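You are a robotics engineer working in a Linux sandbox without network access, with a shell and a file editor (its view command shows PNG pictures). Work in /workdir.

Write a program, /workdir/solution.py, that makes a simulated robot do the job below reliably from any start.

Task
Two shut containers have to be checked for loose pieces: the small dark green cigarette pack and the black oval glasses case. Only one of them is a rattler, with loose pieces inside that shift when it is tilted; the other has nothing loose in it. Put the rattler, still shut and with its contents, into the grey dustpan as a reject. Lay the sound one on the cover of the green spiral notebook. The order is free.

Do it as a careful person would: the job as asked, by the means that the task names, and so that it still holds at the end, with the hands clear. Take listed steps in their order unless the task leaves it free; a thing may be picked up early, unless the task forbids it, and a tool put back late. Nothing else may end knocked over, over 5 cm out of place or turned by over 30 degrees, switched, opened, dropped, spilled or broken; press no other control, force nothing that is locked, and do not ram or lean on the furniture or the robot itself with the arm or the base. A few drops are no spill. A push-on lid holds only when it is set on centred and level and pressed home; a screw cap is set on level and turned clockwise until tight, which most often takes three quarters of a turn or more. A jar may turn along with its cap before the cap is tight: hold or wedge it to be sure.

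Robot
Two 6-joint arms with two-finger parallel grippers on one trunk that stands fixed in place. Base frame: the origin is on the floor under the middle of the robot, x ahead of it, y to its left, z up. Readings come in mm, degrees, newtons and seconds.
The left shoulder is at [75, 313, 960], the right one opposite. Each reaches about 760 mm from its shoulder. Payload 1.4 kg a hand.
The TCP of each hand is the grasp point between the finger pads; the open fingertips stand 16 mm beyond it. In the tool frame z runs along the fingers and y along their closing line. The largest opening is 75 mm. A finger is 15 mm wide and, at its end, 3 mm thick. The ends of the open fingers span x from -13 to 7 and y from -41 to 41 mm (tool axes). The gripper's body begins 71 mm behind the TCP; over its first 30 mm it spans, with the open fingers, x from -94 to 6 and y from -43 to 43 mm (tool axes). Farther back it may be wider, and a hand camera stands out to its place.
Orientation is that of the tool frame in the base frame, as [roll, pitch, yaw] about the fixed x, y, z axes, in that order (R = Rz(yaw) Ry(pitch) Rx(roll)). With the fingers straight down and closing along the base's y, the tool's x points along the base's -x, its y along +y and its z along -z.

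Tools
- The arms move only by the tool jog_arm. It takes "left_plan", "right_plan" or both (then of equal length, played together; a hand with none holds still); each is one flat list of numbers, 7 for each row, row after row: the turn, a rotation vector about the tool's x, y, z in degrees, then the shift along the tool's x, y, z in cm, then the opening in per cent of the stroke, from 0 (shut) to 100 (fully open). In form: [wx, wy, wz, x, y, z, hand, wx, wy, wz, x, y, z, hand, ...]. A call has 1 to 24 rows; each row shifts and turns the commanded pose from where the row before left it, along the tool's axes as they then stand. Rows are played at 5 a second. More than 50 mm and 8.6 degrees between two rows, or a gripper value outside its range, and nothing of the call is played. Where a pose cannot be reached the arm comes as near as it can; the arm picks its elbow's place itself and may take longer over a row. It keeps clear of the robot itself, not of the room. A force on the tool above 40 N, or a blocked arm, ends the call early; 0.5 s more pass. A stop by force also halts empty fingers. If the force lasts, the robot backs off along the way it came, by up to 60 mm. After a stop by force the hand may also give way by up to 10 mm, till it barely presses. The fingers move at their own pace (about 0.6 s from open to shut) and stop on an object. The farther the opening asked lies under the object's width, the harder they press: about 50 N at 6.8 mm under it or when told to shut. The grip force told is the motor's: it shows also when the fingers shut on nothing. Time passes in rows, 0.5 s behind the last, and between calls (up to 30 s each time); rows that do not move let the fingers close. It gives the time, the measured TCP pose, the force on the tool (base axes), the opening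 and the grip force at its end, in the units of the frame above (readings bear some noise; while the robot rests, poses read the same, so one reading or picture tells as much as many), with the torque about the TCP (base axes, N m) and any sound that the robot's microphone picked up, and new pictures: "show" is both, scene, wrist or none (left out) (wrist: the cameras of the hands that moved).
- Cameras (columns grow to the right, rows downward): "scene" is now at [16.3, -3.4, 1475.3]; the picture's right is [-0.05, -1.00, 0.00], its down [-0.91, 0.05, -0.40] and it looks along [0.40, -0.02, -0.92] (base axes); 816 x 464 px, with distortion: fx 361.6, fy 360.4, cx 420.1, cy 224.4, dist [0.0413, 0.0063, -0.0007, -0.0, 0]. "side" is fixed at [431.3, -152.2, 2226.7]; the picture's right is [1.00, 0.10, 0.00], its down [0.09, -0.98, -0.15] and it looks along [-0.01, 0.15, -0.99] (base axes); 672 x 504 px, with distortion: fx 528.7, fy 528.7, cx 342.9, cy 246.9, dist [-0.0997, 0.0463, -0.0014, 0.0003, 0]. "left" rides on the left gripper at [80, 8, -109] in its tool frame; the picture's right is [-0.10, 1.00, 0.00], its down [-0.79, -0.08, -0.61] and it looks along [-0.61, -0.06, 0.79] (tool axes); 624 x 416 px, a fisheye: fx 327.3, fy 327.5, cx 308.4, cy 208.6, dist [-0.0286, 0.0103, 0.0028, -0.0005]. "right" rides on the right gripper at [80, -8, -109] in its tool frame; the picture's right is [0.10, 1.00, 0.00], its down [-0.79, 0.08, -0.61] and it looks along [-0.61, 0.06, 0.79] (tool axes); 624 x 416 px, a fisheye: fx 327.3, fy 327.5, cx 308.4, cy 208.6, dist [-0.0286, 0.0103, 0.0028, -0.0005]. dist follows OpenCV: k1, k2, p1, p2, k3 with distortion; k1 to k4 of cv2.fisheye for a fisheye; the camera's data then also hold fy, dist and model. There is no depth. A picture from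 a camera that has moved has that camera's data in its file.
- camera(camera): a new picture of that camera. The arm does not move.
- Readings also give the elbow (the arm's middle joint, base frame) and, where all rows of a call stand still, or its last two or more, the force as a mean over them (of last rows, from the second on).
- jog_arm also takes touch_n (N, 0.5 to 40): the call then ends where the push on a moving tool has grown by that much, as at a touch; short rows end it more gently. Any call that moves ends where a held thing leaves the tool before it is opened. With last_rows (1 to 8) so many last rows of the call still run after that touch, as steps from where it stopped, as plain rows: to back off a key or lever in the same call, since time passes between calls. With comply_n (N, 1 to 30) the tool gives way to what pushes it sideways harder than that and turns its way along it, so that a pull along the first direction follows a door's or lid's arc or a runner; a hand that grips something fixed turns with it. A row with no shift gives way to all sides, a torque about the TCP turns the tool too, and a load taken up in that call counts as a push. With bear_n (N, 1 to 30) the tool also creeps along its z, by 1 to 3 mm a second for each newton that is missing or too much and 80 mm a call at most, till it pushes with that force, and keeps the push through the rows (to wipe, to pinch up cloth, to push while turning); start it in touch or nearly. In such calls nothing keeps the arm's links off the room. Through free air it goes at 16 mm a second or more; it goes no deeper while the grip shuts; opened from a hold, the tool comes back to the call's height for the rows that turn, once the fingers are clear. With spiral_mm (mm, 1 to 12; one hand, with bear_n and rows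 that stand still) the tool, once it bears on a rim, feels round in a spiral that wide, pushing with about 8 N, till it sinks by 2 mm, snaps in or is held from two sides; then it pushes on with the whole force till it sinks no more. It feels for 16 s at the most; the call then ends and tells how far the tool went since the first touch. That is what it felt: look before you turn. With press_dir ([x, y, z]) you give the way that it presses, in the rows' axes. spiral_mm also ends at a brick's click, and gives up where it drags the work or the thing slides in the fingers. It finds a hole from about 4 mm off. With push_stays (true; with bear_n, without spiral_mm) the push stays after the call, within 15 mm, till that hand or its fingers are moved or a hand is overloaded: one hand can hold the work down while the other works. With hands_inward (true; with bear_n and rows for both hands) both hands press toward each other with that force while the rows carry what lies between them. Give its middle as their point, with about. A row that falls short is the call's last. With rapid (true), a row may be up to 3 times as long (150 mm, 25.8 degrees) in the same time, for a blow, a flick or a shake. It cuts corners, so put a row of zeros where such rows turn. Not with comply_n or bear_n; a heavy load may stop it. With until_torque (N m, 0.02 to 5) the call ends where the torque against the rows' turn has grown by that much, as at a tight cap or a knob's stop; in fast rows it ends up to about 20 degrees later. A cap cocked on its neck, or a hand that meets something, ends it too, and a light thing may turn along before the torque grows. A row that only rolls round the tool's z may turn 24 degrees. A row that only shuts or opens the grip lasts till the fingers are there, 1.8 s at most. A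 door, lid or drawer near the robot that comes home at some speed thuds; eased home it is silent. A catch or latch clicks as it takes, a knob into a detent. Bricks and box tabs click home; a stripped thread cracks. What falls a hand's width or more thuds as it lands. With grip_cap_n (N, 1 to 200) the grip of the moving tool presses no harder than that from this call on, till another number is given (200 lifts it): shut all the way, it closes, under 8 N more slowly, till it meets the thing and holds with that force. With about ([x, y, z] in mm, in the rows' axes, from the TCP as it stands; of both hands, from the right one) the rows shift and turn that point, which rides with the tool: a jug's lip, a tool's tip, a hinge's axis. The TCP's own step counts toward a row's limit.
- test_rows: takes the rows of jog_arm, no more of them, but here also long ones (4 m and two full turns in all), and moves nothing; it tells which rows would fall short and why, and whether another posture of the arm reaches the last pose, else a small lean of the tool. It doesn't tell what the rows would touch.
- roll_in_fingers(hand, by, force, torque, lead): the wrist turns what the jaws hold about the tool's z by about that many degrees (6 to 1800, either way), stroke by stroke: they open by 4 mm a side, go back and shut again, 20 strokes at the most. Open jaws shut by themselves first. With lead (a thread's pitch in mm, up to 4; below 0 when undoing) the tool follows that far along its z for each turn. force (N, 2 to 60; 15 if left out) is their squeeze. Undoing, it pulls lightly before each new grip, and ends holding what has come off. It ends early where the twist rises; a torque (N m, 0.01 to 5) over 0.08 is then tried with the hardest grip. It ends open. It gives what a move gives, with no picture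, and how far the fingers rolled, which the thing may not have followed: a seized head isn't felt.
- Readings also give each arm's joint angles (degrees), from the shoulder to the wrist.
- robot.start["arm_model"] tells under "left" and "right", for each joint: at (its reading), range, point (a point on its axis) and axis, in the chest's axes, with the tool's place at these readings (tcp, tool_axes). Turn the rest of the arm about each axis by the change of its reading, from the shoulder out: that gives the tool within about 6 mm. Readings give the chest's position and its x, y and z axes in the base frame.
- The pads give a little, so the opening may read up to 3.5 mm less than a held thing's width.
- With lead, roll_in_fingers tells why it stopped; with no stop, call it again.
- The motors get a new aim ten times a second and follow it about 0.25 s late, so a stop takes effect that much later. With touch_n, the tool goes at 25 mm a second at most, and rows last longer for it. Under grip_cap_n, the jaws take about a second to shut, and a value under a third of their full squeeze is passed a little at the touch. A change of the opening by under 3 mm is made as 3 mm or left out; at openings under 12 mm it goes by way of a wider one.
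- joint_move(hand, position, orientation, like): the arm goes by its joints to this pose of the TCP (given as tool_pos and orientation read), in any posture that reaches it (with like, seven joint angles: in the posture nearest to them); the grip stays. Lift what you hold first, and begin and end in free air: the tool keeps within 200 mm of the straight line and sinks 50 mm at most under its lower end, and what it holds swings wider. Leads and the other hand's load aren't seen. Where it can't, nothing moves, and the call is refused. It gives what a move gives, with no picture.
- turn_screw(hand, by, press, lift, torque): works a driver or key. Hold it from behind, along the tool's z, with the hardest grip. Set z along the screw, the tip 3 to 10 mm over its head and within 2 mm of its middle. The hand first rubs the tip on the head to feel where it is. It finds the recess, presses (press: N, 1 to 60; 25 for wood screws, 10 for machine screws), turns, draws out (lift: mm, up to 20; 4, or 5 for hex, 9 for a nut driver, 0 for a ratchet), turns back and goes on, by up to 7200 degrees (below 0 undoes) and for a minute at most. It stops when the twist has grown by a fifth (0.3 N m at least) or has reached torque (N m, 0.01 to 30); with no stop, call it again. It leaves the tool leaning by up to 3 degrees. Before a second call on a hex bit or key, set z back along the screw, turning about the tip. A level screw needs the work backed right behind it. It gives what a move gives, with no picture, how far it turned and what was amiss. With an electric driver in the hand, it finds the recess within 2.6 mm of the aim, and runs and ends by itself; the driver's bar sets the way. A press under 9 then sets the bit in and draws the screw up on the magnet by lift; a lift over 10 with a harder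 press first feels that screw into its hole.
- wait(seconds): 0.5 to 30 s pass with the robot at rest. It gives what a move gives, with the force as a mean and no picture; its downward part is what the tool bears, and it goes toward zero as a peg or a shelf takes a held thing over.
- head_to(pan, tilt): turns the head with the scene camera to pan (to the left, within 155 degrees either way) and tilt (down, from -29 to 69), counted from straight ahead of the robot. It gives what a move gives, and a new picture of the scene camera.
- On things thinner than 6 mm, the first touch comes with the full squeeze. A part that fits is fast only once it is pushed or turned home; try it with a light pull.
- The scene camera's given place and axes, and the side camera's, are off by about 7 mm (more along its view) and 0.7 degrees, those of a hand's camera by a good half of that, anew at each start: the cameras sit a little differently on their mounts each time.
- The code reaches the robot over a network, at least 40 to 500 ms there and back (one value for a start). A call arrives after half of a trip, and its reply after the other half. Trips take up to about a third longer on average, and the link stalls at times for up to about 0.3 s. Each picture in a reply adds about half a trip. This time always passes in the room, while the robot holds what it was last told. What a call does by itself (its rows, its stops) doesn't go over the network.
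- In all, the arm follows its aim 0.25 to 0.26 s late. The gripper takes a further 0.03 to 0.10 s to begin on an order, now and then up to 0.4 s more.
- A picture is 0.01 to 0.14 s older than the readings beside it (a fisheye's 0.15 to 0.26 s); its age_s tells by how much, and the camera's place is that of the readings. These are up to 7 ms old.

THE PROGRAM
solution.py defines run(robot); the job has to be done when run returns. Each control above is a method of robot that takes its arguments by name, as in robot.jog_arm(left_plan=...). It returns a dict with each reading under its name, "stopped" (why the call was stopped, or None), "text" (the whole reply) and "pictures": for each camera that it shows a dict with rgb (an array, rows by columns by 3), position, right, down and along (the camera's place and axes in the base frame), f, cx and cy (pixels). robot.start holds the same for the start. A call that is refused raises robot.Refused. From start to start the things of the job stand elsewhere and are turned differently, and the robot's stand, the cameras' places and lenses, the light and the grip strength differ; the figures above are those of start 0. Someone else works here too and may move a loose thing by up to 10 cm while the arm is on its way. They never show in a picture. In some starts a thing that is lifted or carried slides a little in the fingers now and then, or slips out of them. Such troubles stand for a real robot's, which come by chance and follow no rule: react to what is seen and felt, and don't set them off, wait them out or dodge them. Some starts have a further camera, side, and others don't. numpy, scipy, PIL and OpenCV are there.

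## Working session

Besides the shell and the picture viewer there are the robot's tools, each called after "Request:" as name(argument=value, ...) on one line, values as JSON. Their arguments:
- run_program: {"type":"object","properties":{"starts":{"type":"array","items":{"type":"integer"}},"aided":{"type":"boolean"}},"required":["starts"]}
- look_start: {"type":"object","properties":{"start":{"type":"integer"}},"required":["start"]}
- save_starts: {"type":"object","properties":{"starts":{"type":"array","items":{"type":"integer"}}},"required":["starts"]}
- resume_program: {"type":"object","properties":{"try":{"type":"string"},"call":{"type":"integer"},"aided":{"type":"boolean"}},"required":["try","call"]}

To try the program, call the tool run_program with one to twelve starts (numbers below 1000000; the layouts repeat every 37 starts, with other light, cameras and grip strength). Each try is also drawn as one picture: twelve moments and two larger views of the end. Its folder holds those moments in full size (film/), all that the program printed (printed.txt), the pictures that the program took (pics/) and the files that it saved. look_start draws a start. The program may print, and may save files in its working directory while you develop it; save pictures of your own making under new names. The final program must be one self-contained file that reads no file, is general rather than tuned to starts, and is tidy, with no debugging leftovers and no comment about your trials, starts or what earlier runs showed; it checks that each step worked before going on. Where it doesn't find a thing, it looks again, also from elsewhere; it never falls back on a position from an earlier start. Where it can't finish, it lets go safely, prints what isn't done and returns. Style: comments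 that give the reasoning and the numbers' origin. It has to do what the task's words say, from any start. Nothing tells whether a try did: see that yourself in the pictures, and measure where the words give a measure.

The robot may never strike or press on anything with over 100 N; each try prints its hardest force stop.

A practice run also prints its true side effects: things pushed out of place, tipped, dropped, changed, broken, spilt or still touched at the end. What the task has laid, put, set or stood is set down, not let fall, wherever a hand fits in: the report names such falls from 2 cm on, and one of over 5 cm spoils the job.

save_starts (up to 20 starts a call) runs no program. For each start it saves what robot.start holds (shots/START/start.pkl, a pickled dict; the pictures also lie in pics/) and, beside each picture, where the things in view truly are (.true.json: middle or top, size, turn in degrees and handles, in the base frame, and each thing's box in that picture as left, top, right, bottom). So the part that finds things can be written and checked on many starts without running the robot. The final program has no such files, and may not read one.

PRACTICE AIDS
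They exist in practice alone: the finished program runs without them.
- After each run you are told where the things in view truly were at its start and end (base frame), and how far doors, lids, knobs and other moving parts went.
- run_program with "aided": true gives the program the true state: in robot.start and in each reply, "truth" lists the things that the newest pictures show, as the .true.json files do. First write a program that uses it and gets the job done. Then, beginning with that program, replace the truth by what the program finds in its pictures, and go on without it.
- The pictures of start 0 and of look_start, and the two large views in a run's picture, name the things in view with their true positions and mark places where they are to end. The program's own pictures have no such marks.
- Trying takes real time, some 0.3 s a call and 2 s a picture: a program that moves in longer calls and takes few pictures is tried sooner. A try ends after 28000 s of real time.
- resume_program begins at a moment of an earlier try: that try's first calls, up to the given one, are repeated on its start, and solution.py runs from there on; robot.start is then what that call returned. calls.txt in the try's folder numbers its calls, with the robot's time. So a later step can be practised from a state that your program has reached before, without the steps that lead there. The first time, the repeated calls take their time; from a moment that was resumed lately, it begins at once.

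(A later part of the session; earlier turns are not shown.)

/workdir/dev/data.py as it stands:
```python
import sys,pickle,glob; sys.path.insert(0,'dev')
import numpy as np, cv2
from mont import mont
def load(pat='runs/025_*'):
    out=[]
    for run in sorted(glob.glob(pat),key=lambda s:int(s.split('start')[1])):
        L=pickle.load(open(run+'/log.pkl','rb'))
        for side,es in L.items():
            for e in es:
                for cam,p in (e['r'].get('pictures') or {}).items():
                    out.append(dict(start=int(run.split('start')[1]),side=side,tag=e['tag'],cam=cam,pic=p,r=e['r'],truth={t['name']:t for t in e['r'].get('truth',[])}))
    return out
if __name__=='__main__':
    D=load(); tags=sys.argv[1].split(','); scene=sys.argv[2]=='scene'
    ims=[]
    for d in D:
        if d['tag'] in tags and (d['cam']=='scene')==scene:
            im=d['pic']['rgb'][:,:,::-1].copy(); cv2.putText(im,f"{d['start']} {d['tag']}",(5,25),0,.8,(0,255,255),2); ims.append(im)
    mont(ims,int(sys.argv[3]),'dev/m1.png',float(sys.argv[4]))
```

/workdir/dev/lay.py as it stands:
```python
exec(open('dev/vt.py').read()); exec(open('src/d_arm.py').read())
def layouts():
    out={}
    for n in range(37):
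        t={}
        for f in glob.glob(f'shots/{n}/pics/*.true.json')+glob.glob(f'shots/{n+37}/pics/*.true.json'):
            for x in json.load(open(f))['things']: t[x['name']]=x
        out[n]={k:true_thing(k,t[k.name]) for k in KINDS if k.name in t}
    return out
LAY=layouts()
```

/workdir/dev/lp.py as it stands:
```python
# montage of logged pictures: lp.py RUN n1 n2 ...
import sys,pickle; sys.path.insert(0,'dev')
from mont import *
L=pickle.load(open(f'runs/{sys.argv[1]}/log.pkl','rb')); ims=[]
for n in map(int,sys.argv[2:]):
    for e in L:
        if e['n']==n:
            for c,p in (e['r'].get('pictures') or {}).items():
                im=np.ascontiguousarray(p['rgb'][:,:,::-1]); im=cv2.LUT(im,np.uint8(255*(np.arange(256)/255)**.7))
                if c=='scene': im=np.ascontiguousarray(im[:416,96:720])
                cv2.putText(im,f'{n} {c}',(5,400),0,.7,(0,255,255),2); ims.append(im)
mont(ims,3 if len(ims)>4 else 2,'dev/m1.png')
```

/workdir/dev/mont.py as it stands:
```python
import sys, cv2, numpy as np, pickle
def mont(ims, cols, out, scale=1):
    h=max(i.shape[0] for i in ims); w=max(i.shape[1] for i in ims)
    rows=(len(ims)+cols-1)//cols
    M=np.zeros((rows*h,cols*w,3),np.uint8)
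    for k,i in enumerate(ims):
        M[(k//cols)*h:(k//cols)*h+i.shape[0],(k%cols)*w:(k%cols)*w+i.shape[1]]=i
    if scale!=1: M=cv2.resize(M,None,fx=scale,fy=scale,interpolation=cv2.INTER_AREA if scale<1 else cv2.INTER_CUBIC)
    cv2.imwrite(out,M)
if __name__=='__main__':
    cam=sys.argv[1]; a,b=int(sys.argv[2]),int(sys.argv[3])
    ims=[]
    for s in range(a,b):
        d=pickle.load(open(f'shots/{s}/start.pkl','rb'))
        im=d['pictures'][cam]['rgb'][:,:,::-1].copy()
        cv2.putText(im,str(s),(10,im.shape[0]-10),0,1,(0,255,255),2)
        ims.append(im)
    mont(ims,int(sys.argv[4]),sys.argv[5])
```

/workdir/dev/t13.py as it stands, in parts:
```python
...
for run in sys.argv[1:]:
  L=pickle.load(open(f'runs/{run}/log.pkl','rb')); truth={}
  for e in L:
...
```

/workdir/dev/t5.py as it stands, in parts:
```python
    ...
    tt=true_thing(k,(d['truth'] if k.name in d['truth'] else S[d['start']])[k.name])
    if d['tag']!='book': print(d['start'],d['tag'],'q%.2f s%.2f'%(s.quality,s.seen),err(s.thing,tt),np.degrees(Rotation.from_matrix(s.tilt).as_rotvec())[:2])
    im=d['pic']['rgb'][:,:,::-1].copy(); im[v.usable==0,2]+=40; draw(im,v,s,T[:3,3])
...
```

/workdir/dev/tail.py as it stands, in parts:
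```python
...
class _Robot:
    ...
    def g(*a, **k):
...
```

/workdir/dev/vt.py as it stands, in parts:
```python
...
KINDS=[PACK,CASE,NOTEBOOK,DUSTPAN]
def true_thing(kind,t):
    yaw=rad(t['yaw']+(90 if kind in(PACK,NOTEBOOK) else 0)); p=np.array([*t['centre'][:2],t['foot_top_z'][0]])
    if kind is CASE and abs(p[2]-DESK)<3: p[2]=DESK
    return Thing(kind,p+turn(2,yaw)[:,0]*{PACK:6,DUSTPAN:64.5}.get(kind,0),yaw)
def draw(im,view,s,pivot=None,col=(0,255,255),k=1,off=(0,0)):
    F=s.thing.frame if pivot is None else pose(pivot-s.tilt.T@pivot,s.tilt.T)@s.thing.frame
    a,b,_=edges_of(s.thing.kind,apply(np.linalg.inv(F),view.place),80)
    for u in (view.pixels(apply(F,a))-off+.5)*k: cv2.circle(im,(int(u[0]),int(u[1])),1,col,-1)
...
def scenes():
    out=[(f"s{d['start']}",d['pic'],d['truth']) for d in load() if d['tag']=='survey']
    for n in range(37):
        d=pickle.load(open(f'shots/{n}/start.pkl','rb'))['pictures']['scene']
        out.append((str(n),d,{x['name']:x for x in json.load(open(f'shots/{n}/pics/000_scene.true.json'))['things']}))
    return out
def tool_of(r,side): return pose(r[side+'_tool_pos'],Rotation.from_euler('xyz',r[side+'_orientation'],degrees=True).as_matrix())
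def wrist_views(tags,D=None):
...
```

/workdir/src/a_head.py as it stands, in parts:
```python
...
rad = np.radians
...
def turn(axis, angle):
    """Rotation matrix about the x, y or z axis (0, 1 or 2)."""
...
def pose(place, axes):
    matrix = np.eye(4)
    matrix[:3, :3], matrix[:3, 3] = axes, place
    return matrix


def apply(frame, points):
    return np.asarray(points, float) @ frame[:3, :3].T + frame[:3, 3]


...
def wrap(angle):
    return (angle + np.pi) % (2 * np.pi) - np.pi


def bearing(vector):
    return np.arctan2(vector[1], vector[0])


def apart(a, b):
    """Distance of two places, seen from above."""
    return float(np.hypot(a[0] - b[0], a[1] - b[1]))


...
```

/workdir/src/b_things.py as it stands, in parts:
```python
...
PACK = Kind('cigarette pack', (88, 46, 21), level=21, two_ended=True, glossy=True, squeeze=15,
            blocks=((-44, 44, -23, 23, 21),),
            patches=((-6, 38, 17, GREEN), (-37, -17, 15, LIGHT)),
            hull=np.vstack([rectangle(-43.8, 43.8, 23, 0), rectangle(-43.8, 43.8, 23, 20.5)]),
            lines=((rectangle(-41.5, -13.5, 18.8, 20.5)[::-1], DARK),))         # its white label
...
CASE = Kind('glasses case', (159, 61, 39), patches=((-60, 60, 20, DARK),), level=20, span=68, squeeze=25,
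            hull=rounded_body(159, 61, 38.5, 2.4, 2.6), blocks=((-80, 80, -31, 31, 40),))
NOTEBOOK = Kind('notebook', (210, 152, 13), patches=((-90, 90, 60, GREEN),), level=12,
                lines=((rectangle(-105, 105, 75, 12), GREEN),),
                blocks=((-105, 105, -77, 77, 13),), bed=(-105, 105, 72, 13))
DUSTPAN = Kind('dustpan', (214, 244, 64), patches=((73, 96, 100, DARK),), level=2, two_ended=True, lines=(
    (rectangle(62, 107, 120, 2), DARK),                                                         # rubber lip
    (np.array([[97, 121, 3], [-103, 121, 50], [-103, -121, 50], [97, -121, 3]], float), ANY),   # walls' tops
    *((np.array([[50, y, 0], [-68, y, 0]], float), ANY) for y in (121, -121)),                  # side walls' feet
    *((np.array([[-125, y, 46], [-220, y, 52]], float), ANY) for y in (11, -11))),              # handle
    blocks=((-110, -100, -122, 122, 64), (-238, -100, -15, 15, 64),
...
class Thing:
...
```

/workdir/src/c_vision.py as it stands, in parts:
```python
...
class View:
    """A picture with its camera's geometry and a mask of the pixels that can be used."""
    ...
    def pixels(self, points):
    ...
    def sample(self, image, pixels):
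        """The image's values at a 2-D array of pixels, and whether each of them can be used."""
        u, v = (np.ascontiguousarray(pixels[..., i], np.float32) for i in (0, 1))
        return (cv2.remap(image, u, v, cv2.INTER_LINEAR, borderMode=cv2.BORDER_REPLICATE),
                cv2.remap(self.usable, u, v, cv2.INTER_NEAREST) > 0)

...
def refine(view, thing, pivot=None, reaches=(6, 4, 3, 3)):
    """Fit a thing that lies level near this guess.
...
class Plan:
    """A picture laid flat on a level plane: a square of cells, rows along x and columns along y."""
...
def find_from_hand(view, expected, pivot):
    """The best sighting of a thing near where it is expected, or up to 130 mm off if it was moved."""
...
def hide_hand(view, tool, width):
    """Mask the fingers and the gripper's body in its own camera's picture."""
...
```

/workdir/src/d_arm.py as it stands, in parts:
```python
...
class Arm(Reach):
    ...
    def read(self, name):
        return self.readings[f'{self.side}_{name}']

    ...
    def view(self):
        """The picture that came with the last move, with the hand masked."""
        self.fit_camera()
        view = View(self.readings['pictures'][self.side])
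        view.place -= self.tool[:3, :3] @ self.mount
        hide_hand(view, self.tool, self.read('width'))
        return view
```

```bash
cd /workdir
cat > dev/t14.py <<'E'
exec(open('dev/lay.py').read())
for n,l in LAY.items():
    c=l[CASE]; e=[c.place+s*39*turn(2,c.yaw)[:,0] for s in(1,-1)]
    print(n,c.place.round(),round(np.degrees(wrap(c.yaw))),'ends',e[0][:2].round(),e[1][:2].round(),'nb',l[NOTEBOOK].place[:2].round(),'dp',l[DUSTPAN].place[:2].round(),'pack',l[PACK].place[:2].round())
E
python dev/t14.py; python - <<'E'
import json
print([ (x['name'],x['centre'],x.get('size'),x.get('yaw')) for x in json.load(open('/workdir/shots/0/pics/000_scene.true.json'))['things']])
E
```

```text
0 [372. 119. 743.] -6 ends [411. 115.] [333. 123.] nb [658.  85.] dp [ 434. -179.] pack [622. 264.]
1 [374.  56. 743.] -161 ends [337.  43.] [411.  69.] nb [590. -35.] dp [ 438. -294.] pack [776. 313.]
2 [444. 170. 743.] -158 ends [408. 155.] [480. 185.] nb [530.  20.] dp [ 363. -381.] pack [760. 183.]
3 [355. 244. 743.] 90 ends [355. 283.] [355. 205.] nb [580. 120.] dp [ 438. -223.] pack [743. 246.]
4 [423. 198. 743.] 177 ends [384. 200.] [462. 196.] nb [530.  70.] dp [ 423. -254.] pack [604. 365.]
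5 [321. 196. 743.] -15 ends [359. 186.] [283. 206.] nb [530.  70.] dp [ 423. -254.] pack [619. 285.]
6 [347. 321. 743.] -93 ends [345. 282.] [349. 360.] nb [623.  89.] dp [ 412. -256.] pack [632. 466.]
7 [320. 246. 743.] -37 ends [351. 223.] [289. 269.] nb [568.  15.] dp [ 423. -304.] pack [674. 267.]
8 [318. 340. 743.] -83 ends [323. 301.] [313. 379.] nb [498.  77.] dp [ 380. -279.] pack [714. 403.]
9 [418. 340. 743.] -34 ends [450. 318.] [386. 362.] nb [466.  34.] dp [ 473. -254.] pack [767. 205.]
10 [333. 218. 743.] -60 ends [352. 184.] [314. 252.] nb [573.  88.] dp [ 423. -254.] pack [688. 322.]
11 [399. 320. 743.] 62 ends [417. 354.] [381. 286.] nb [464.  74.] dp [ 451. -245.] pack [619. 380.]
12 [351. 252. 743.] -106 ends [340. 215.] [362. 289.] nb [548. 146.] dp [ 401. -249.] pack [563. 351.]
13 [340. 375. 743.] 16 ends [377. 386.] [303. 364.] nb [527. 143.] dp [ 423. -204.] pack [607. 412.]
14 [496. 307. 743.] 79 ends [503. 345.] [489. 269.] nb [621.  99.] dp [ 474. -304.] pack [714. 511.]
15 [366. 244. 743.] -61 ends [385. 210.] [347. 278.] nb [619. 125.] dp [ 473. -204.] pack [768. 320.]
16 [284. 161. 743.] 123 ends [263. 194.] [305. 128.] nb [573.  37.] dp [ 803. -257.] pack [576. 525.]
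17 [313. 374. 743.] 130 ends [288. 404.] [338. 344.] nb [435.  72.] dp [ 401. -235.] pack [668. 354.]
18 [387. 344. 743.] 33 ends [420. 365.] [354. 323.] nb [647.  66.] dp [ 403. -325.] pack [666. 259.]
19 [444. 346. 743.] 143 ends [413. 369.] [475. 323.] nb [567. 128.] dp [ 438. -175.] pack [733. 337.]
20 [266. 171. 743.] 44 ends [294. 198.] [238. 144.] nb [556.  96.] dp [ 355. -249.] pack [764. 312.]
21 [359. 366. 743.] 85 ends [362. 405.] [356. 327.] nb [591.  79.] dp [ 473. -254.] pack [794. 401.]
22 [309. 256. 743.] 100 ends [302. 294.] [316. 218.] nb [571. -15.] dp [ 373. -354.] pack [746. 295.]
23 [265. 121. 743.] 103 ends [256. 159.] [274.  83.] nb [519. -20.] dp [ 373. -354.] pack [739. 267.]
24 [353. 355. 743.] -131 ends [327. 326.] [379. 384.] nb [422.  93.] dp [ 374. -364.] pack [726. 319.]
25 [377. 281. 743.] -147 ends [344. 260.] [410. 302.] nb [467.  63.] dp [ 423. -304.] pack [805. 330.]
26 [398. 319. 743.] -8 ends [437. 314.] [359. 324.] nb [474. 134.] dp [ 473. -204.] pack [569. 443.]
27 [377. 279. 743.] -73 ends [388. 242.] [366. 316.] nb [513.  35.] dp [ 443. -379.] pack [797. 292.]
28 [385. 352. 743.] 101 ends [378. 390.] [392. 314.] nb [468.  88.] dp [ 404. -250.] pack [734. 345.]
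29 [404. 160. 743.] -74 ends [415. 123.] [393. 197.] nb [667.  92.] dp [ 477. -262.] pack [756. 322.]
30 [386. 281. 743.] -163 ends [349. 270.] [423. 292.] nb [555. 109.] dp [ 473. -204.] pack [793. 406.]
31 [329. 370. 743.] -32 ends [362. 349.] [296. 391.] nb [461. 140.] dp [ 423. -204.] pack [729. 286.]
32 [336. 309. 743.] 42 ends [365. 335.] [307. 283.] nb [450.  11.] dp [ 403. -259.] pack [697. 324.]
33 [383. 225. 743.] 97 ends [378. 264.] [388. 186.] nb [580. 120.] dp [ 431. -218.] pack [636. 368.]
34 [391. 227. 743.] -88 ends [392. 188.] [390. 266.] nb [503.  19.] dp [ 415. -388.] pack [806. 342.]
35 [396. 323. 743.] 103 ends [387. 361.] [405. 285.] nb [615.  48.] dp [ 444. -338.] pack [799. 247.]
36 [380. 371. 743.] 0 ends [419. 371.] [341. 371.] nb [527. 107.] dp [ 441. -301.] pack [630. 485.]
[('cigarette pack', [619.0, 269.0, 753.0], [46.0, 76.0, 21.0], -146.0), ('dustpan', [423.0, -243.0, 775.0], [343.0, 245.0, 64.0], 80.0), ('glasses case', [372.0, 119.0, 763.0], [159.0, 64.0, 40.0], -6.0), ('notebook', [658.0, 85.0, 749.0], [155.0, 210.0, 13.0], -7.0)]
```

```bash
cd /workdir; python dev/lp.py 032_start1 4 6 27 29 38 31 32 11 15
```

```text
(no output)
```

View /workdir/dev/m1.png

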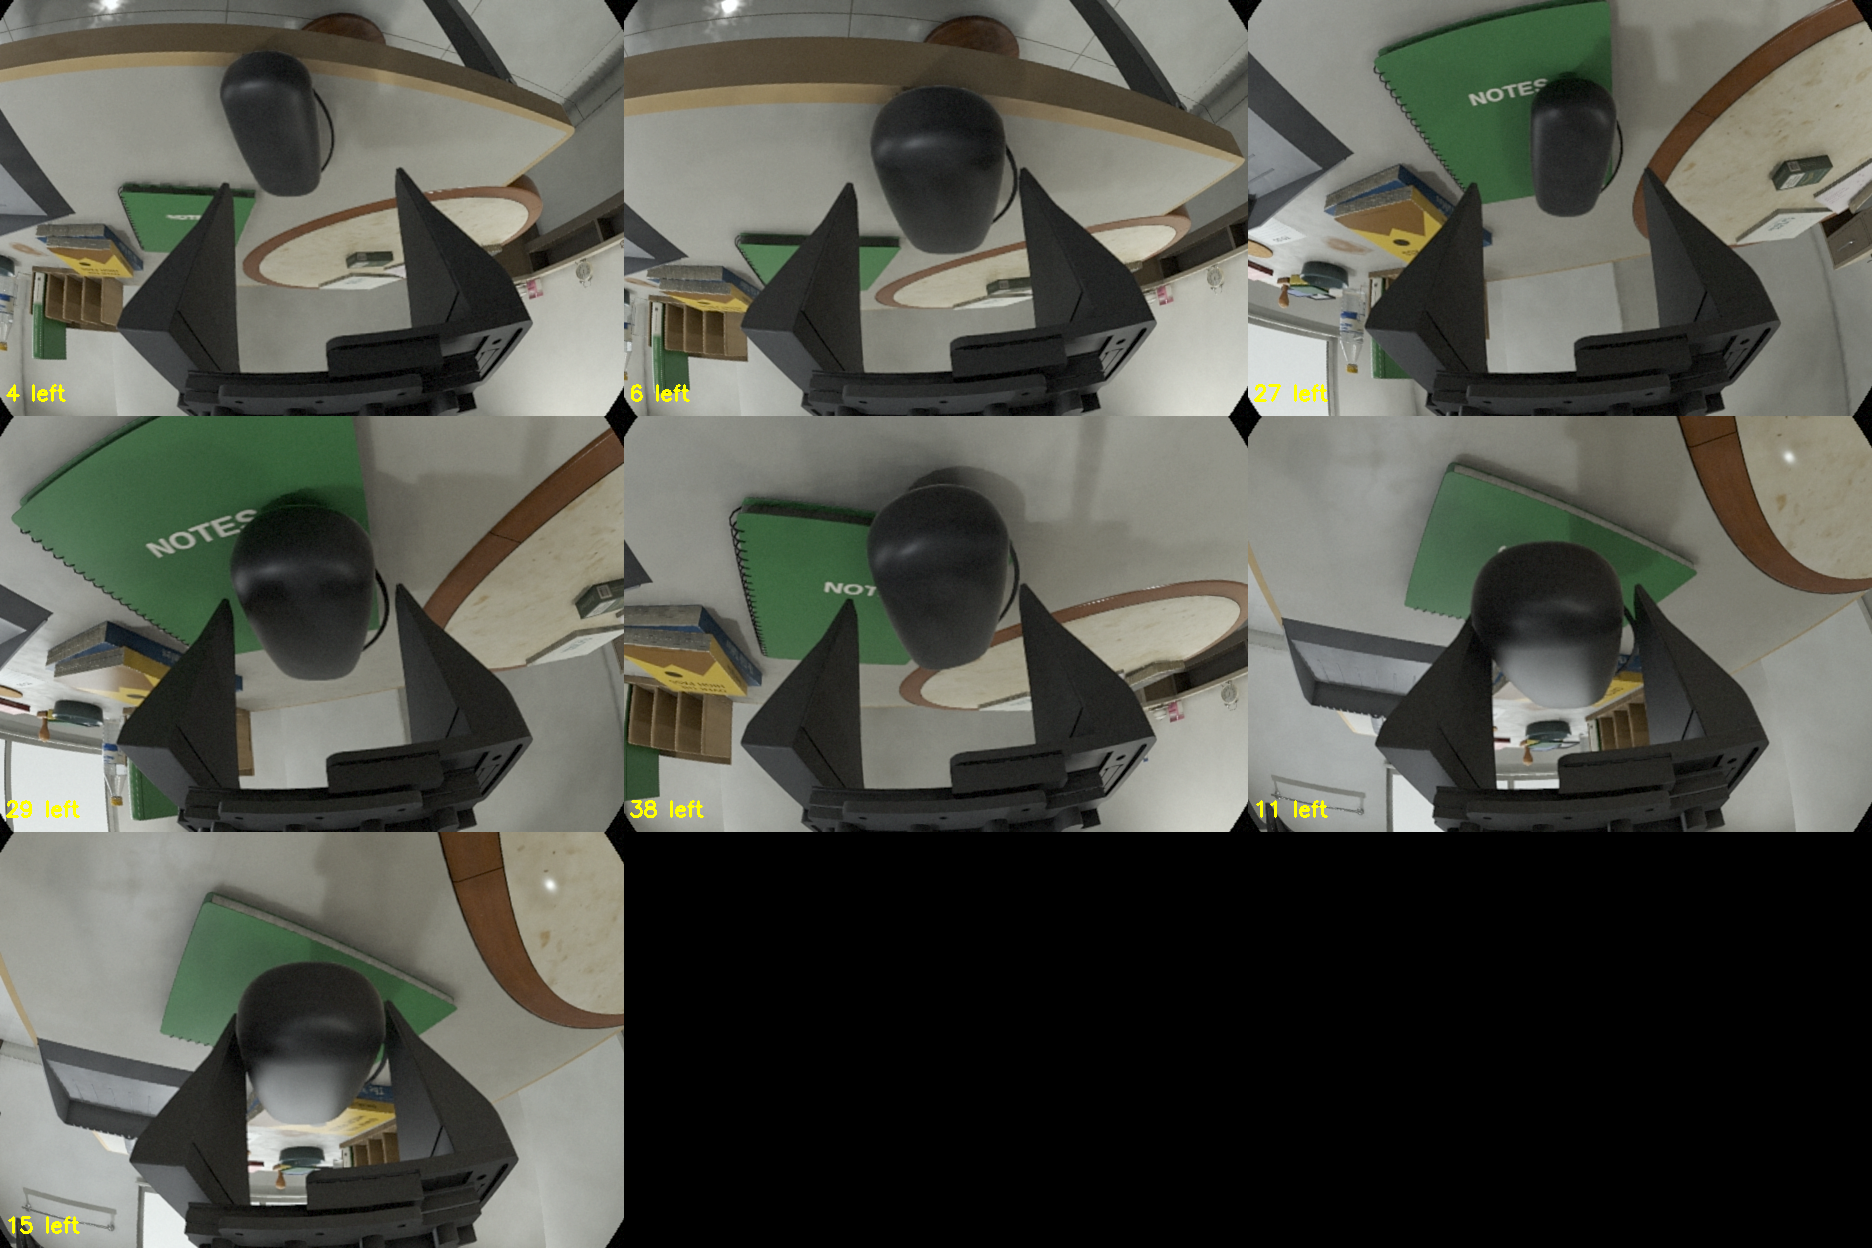

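```bash
cd /workdir; cat > dev/t15.py <<'E'
exec(open('dev/lay.py').read())
ims=[]
for tag,p,tr in scenes():
    if tag.startswith('s'): continue
    n=int(tag); c=LAY[n][CASE]
    v=View(p); pl=Plan(v,c.place+[0,0,0],130,1.3)
    im=cv2.remap(np.ascontiguousarray(p['rgb'][:,:,::-1]),np.float32(pl.pixels[...,0]),np.float32(pl.pixels[...,1]),cv2.INTER_CUBIC)[::-1,::-1].copy()
    im=cv2.LUT(im,np.uint8(255*(np.arange(256)/255)**.7))
    cv2.circle(im,(100,100),2,(0,0,255),-1); cv2.putText(im,tag,(3,15),0,.6,(0,255,255),2); ims.append(im)
mont(ims,8,'dev/m1.png')
E
python dev/t15.py
```

```text
(no output)
```

View /workdir/dev/m1.png

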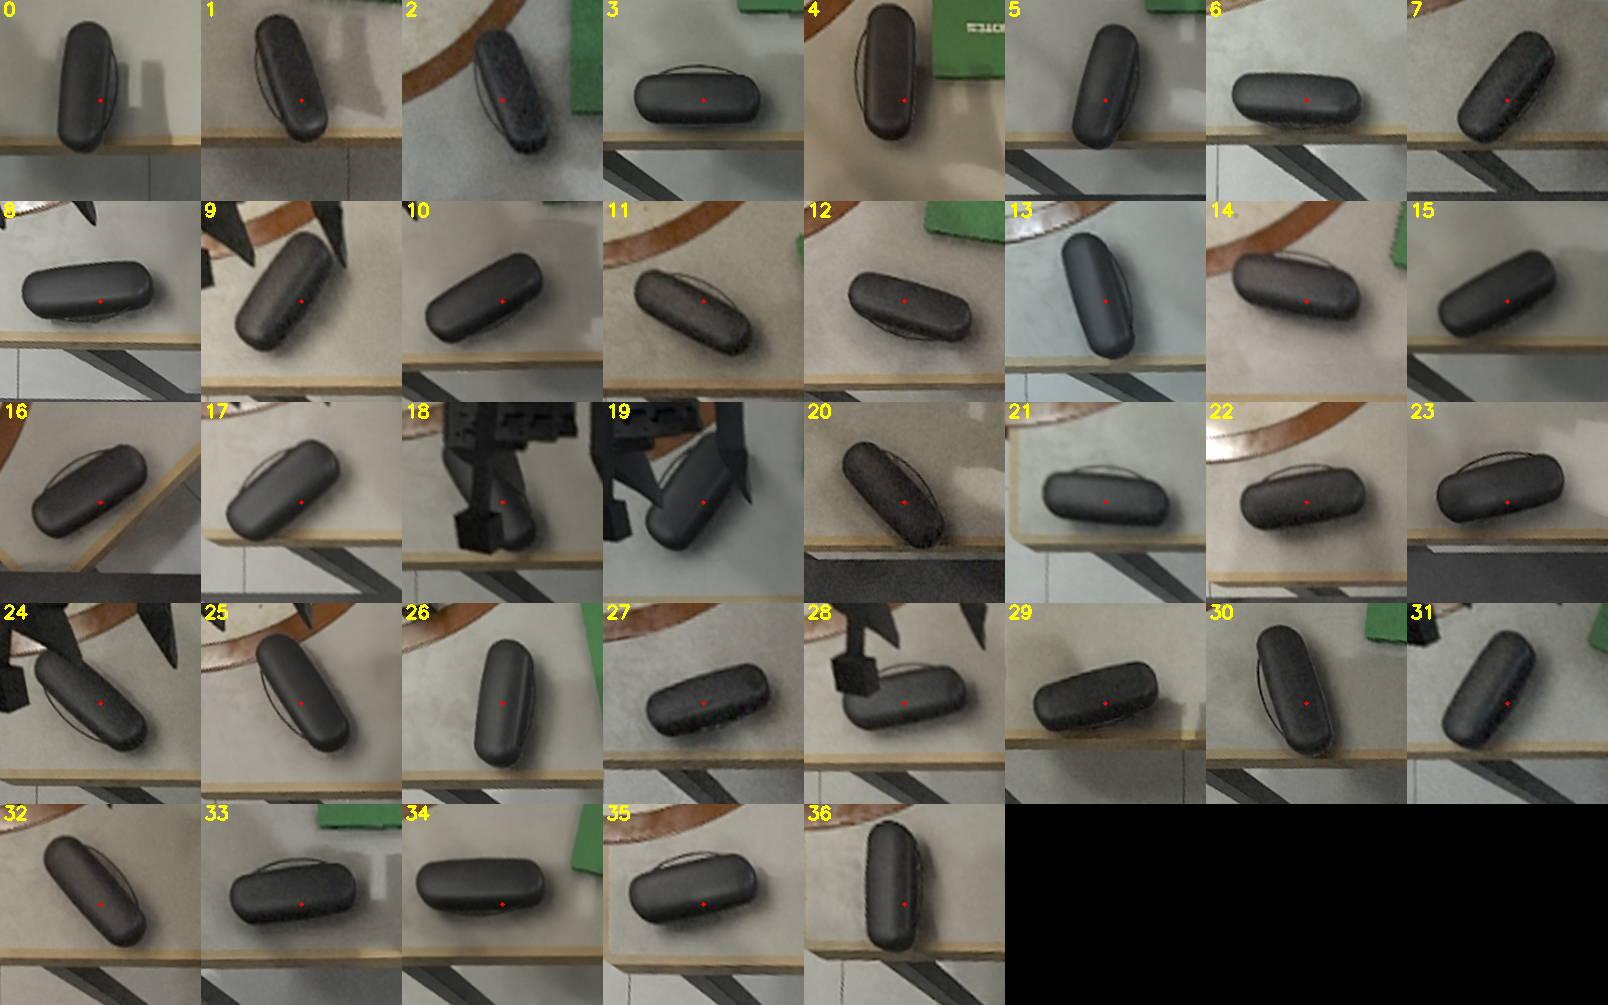

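```bash
cd /workdir; cat > dev/t16.py <<'E'
exec(open('dev/vt.py').read())
def strap_out(x): return 41-0.0046*np.square(x)
def evid(view,F):
    x,across=np.meshgrid(np.linspace(-32,32,17),np.arange(-7,8.),indexing='ij'); out=[]
    for side in (1,-1):
        dark,usable=view.sample(view.features[...,0],view.pixels(apply(F,np.stack([x,side*(strap_out(x)+across),np.full_like(x,20)],-1))))
        ridge=(dark[:,2:-2]-np.maximum(dark[:,:-4],dark[:,4:]))*(usable[:,:-4]&usable[:,4:])
        out.append(np.clip(ridge,0,None).max(1).mean())
    return out
res=[]
for run in sorted(glob.glob('runs/03[0-2]_*')):
    L=pickle.load(open(run+'/log.pkl','rb'))
    for e in L:
        r=e['r']
        for nm,pl,yaw,tilt,seen,q in e.get('sight',[]):
            if nm!=CASE.name or 'side' not in e or 'scene' in r['pictures'] or q<.5: continue
            t=[x for x in r.get('truth') or [] if x['name']==CASE.name]
            if not t or apart(t[0]['centre'],pl)>50: continue
            c=e['side']; v=View(r['pictures'][c]); T=tool_of(r,c); v.place=v.place-T[:3,:3]@e['mount']; piv=T[:3,3]; hide_hand(v,T,r[c+'_width'])
            if abs(wrap(yaw-rad(t[0]['yaw'])))>1.5: yaw+=np.pi
            F=pose(piv-tilt.T@piv,tilt.T)@Thing(CASE,pl,yaw).frame
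            a,b=evid(v,F); res.append((a,b)); 
            if b-a<.15: print(run,e['n'],'no %.2f yes %.2f'%(a,b),t[0]['tilt'],round(T[2,3]-pl[2]))
res=np.array(res); print(len(res),np.percentile(res,[0,10,50,90,100],axis=0).round(2))
V,M=wrist_views(('case1','case2'))
for d,v,T in V:
    t=d['truth'].get(CASE.name)
    if not t: continue
    s=find_from_hand(v,true_thing(CASE,t),T[:3,3]); th=s.thing; yaw=th.yaw+(np.pi if abs(wrap(th.yaw-rad(t['yaw'])))>1.5 else 0); piv=T[:3,3]
    print(d['start'],d['tag'],np.round(evid(v,pose(piv-s.tilt.T@piv,s.tilt.T)@Thing(CASE,th.place,yaw).frame),2),round(s.quality,2))
E
python dev/t16.py
```

```text
86 [[0.   0.29]
 [0.   0.51]
 [0.01 0.82]
 [0.03 1.08]
 [0.08 1.45]]
1 case1 [0.   0.76] 0.96
1 case2 [0.   1.19] 0.91
3 case1 [0.11 0.73] 0.92
3 case2 [0.02 0.8 ] 0.92
5 case1 [0.   0.75] 0.98
5 case2 [0.01 1.13] 0.75
8 case1 [0.   0.61] 0.94
8 case2 [0.01 0.76] 0.86
9 case1 [0.01 0.59] 0.96
9 case2 [0.   1.02] 0.85
14 case1 [0.01 0.69] 0.93
14 case2 [0.03 0.02] 0.75
16 case1 [0.01 0.65] 0.92
16 case2 [0.02 0.22] 0.85
19 case1 [0.01 0.91] 0.92
19 case2 [0.02 1.31] 0.75
```

```bash
cd /workdir; cat > dev/t17.py <<'E'
exec(open('dev/vt.py').read())
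K={k.name:k for k in KINDS}; ims=[]
for run in sys.argv[1:]:
    L=pickle.load(open(f'runs/{run}/log.pkl','rb')); ref=None; prev=None
    for e in L:
        if 'side' not in e: continue
        r=e['r']; c=e['side']; T=tool_of(r,c)
        if not e['load']: ref=None; prev=e; continue
        t=[x for x in r.get('truth') or [] if x['name']==e['load']]
        if not t: continue
        if ref is None:
            t0=[x for x in prev['r']['truth'] if x['name']==e['load']]
            T0=tool_of(prev['r'],c); ref=T0[:3,:3].T@(np.array(t0[0]['centre'])-T0[:3,3]); g=e['grip']; print(run,e['load'],'grip',g[:3,3].round(1),'w',r[c+'_width'])
        if not r.get('pictures'): continue
        d=g[:3,:3]@(T[:3,:3].T@(np.array(t[0]['centre'])-T[:3,3])-ref)
        v=View(r['pictures'][c]); v.place=v.place-T[:3,:3]@e['mount']; hide_hand(v,T,r[c+'_width']); kind=K[e['load']]
        F=T@np.linalg.inv(g)
        gs=[Thing(kind,apply(F,s),bearing(F[:3,0])) for s in ([0,0,0],[0,0,-8],[10,0,-3],[-10,0,-3])]
        s=max((refine(v,x,T[:3,3],(12,8,5,3,3)) for x in gs),key=rank)
        print('  ',e['n'],'est',(apply(np.linalg.inv(s.thing.frame),T[:3,3])-g[:3,3]).round(1),'true',(-d).round(1),'tilt',t[0]['tilt'],Rotation.from_matrix(s.tilt).as_rotvec(degrees=True)[:2].round(1),'q%.2f s%.2f'%(s.quality,s.seen),r[c+'_width'])
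        im=cv2.LUT(np.ascontiguousarray(r['pictures'][c]['rgb'][:,:,::-1]),np.uint8(255*(np.arange(256)/255)**.7)); draw(im,v,s,T[:3,3]); ims.append(im[60:360,150:470].copy()); cv2.putText(ims[-1],str(e['n']),(3,15),0,.6,(0,255,255),2)
mont(ims[:30],6,'dev/m1.png')
E
python dev/t17.py 032_start12 032_start1
```

```text
032_start12 glasses case grip [39.2 -3.3 19.3] w 65.9
   10 est [ 3.2 -2.8  1.5] true [-2.1  3.3  4.8] tilt 1 [-0.9  0.5] q0.83 s0.88 65.9
   12 est [ 5.5 -2.3  3.5] true [0.5 5.6 5.6] tilt 2 [-0.7 -0.1] q0.82 s0.89 65.9
   14 est [ 3.3 -2.6  1.6] true [-1.9  3.3  5.2] tilt 1 [-0.6  0.6] q0.83 s0.89 65.9
032_start12 glasses case grip [ 2.  -6.4 19.9] w 68.6
   38 est [ 2.2  1.1 -0.1] true [-0.  -0.9  1. ] tilt 0 [-0.2  2.3] q0.72 s0.89 68.6
   40 est [2.9 0.9 0.3] true [0.7 2.2 1.6] tilt 2 [-0.7  1.4] q0.73 s0.90 68.6
   42 est [1.3 1.1 0.1] true [-0.2 -1.   0.7] tilt 0 [-0.3  3.2] q0.68 s0.90 68.6
032_start12 glasses case grip [49.  -4.4 20.5] w 63.2
   60 est [0.  0.3 0.7] true [-1.2 -2.  -0.5] tilt 1 [-1.1 -0.3] q0.50 s0.88 63.2
   62 est [-0.4  1.1 -0.3] true [-1.2 -1.1  0.6] tilt 2 [0.1 0.1] q0.62 s0.86 63.6
   64 est [-0.1  0.6  0.1] true [-1.9  0.9 -0.3] tilt 2 [-0.   1.2] q0.64 s0.85 63.2
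032_start12 glasses case grip [38.5 -2.5 19.8] w 64.7
   82 est [ 5.6 -1.6  3.4] true [-1.9 -3.9 -0.3] tilt 2 [-0.4  0.6] q0.51 s0.89 64.7
   84 est [ 2.5 -1.8 -0. ] true [-2.6 -3.7  0.4] tilt 3 [0.2 0. ] q0.64 s0.88 64.4
   86 est [ 3.5 -2.1  0.4] true [-3.3 -1.7 -0.1] tilt 2 [0.4 1.1] q0.54 s0.87 64.4
032_start1 glasses case grip [38.9 -6.3 21.7] w 66.2
   11 est [4.  0.9 1.1] true [-11.7  -7.1   7.3] tilt 5 [-0.3  1. ] q0.83 s0.88 66.2
   13 est [7.1 3.9 1.2] true [ -7.8 -10.4   9.2] tilt 7 [-0.8 -0.1] q0.83 s0.80 64.4
   15 est [7.9 4.4 1.9] true [-9.2 -7.7 10. ] tilt 9 [-1.1 -0.6] q0.68 s0.80 64.4
032_start1 glasses case grip [27.4 -4.1 21.7] w 46.1
032_start1 glasses case grip [27.8 -3.4 21.9] w 68.0
   44 est [ 4.8 -1.7 -0.7] true [-1.7 -0.1  2.2] tilt 0 [-0.9  0.6] q0.89 s0.89 68.0
   46 est [ 5.4 -1.2 -1.7] true [-0.7  1.1  1.9] tilt 3 [-0.9 -0.9] q0.89 s0.89 67.8
   48 est [ 5.5 -1.1 -2. ] true [-2.6 -1.   3.2] tilt 4 [ 0.  -1.7] q0.84 s0.88 67.8
032_start1 glasses case grip [49.4 -4.2 22.6] w 63.3
   73 est [1.7 0.6 0.1] true [ 0.5 -1.3  0.5] tilt 1 [-0.6  0.9] q0.94 s0.86 63.3
   75 est [3.2 2.3 0.8] true [ 3.2 -0.5  2. ] tilt 2 [-0.1  0.1] q0.93 s0.83 61.9
   77 est [5.8 3.4 1.1] true [ 4.4 -4.5  2.7] tilt 3 [0.4 0.2] q0.96 s0.77 61.0
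032_start1 glasses case grip [35.3 -4.  22. ] w 65.2
   95 est [4.9 0.4 0.5] true [3.2 2.6 3.3] tilt 4 [-0.6 -0.3] q0.85 s0.86 65.2
   97 est [6.2 0.2 0.9] true [3.4 1.9 2.1] tilt 3 [0.4 0.7] q0.86 s0.87 65.2
   99 est [7.8 1.5 1.1] true [ 3.9 -1.   2.4] tilt 3 [0.1 0.9] q0.79 s0.83 64.7
```

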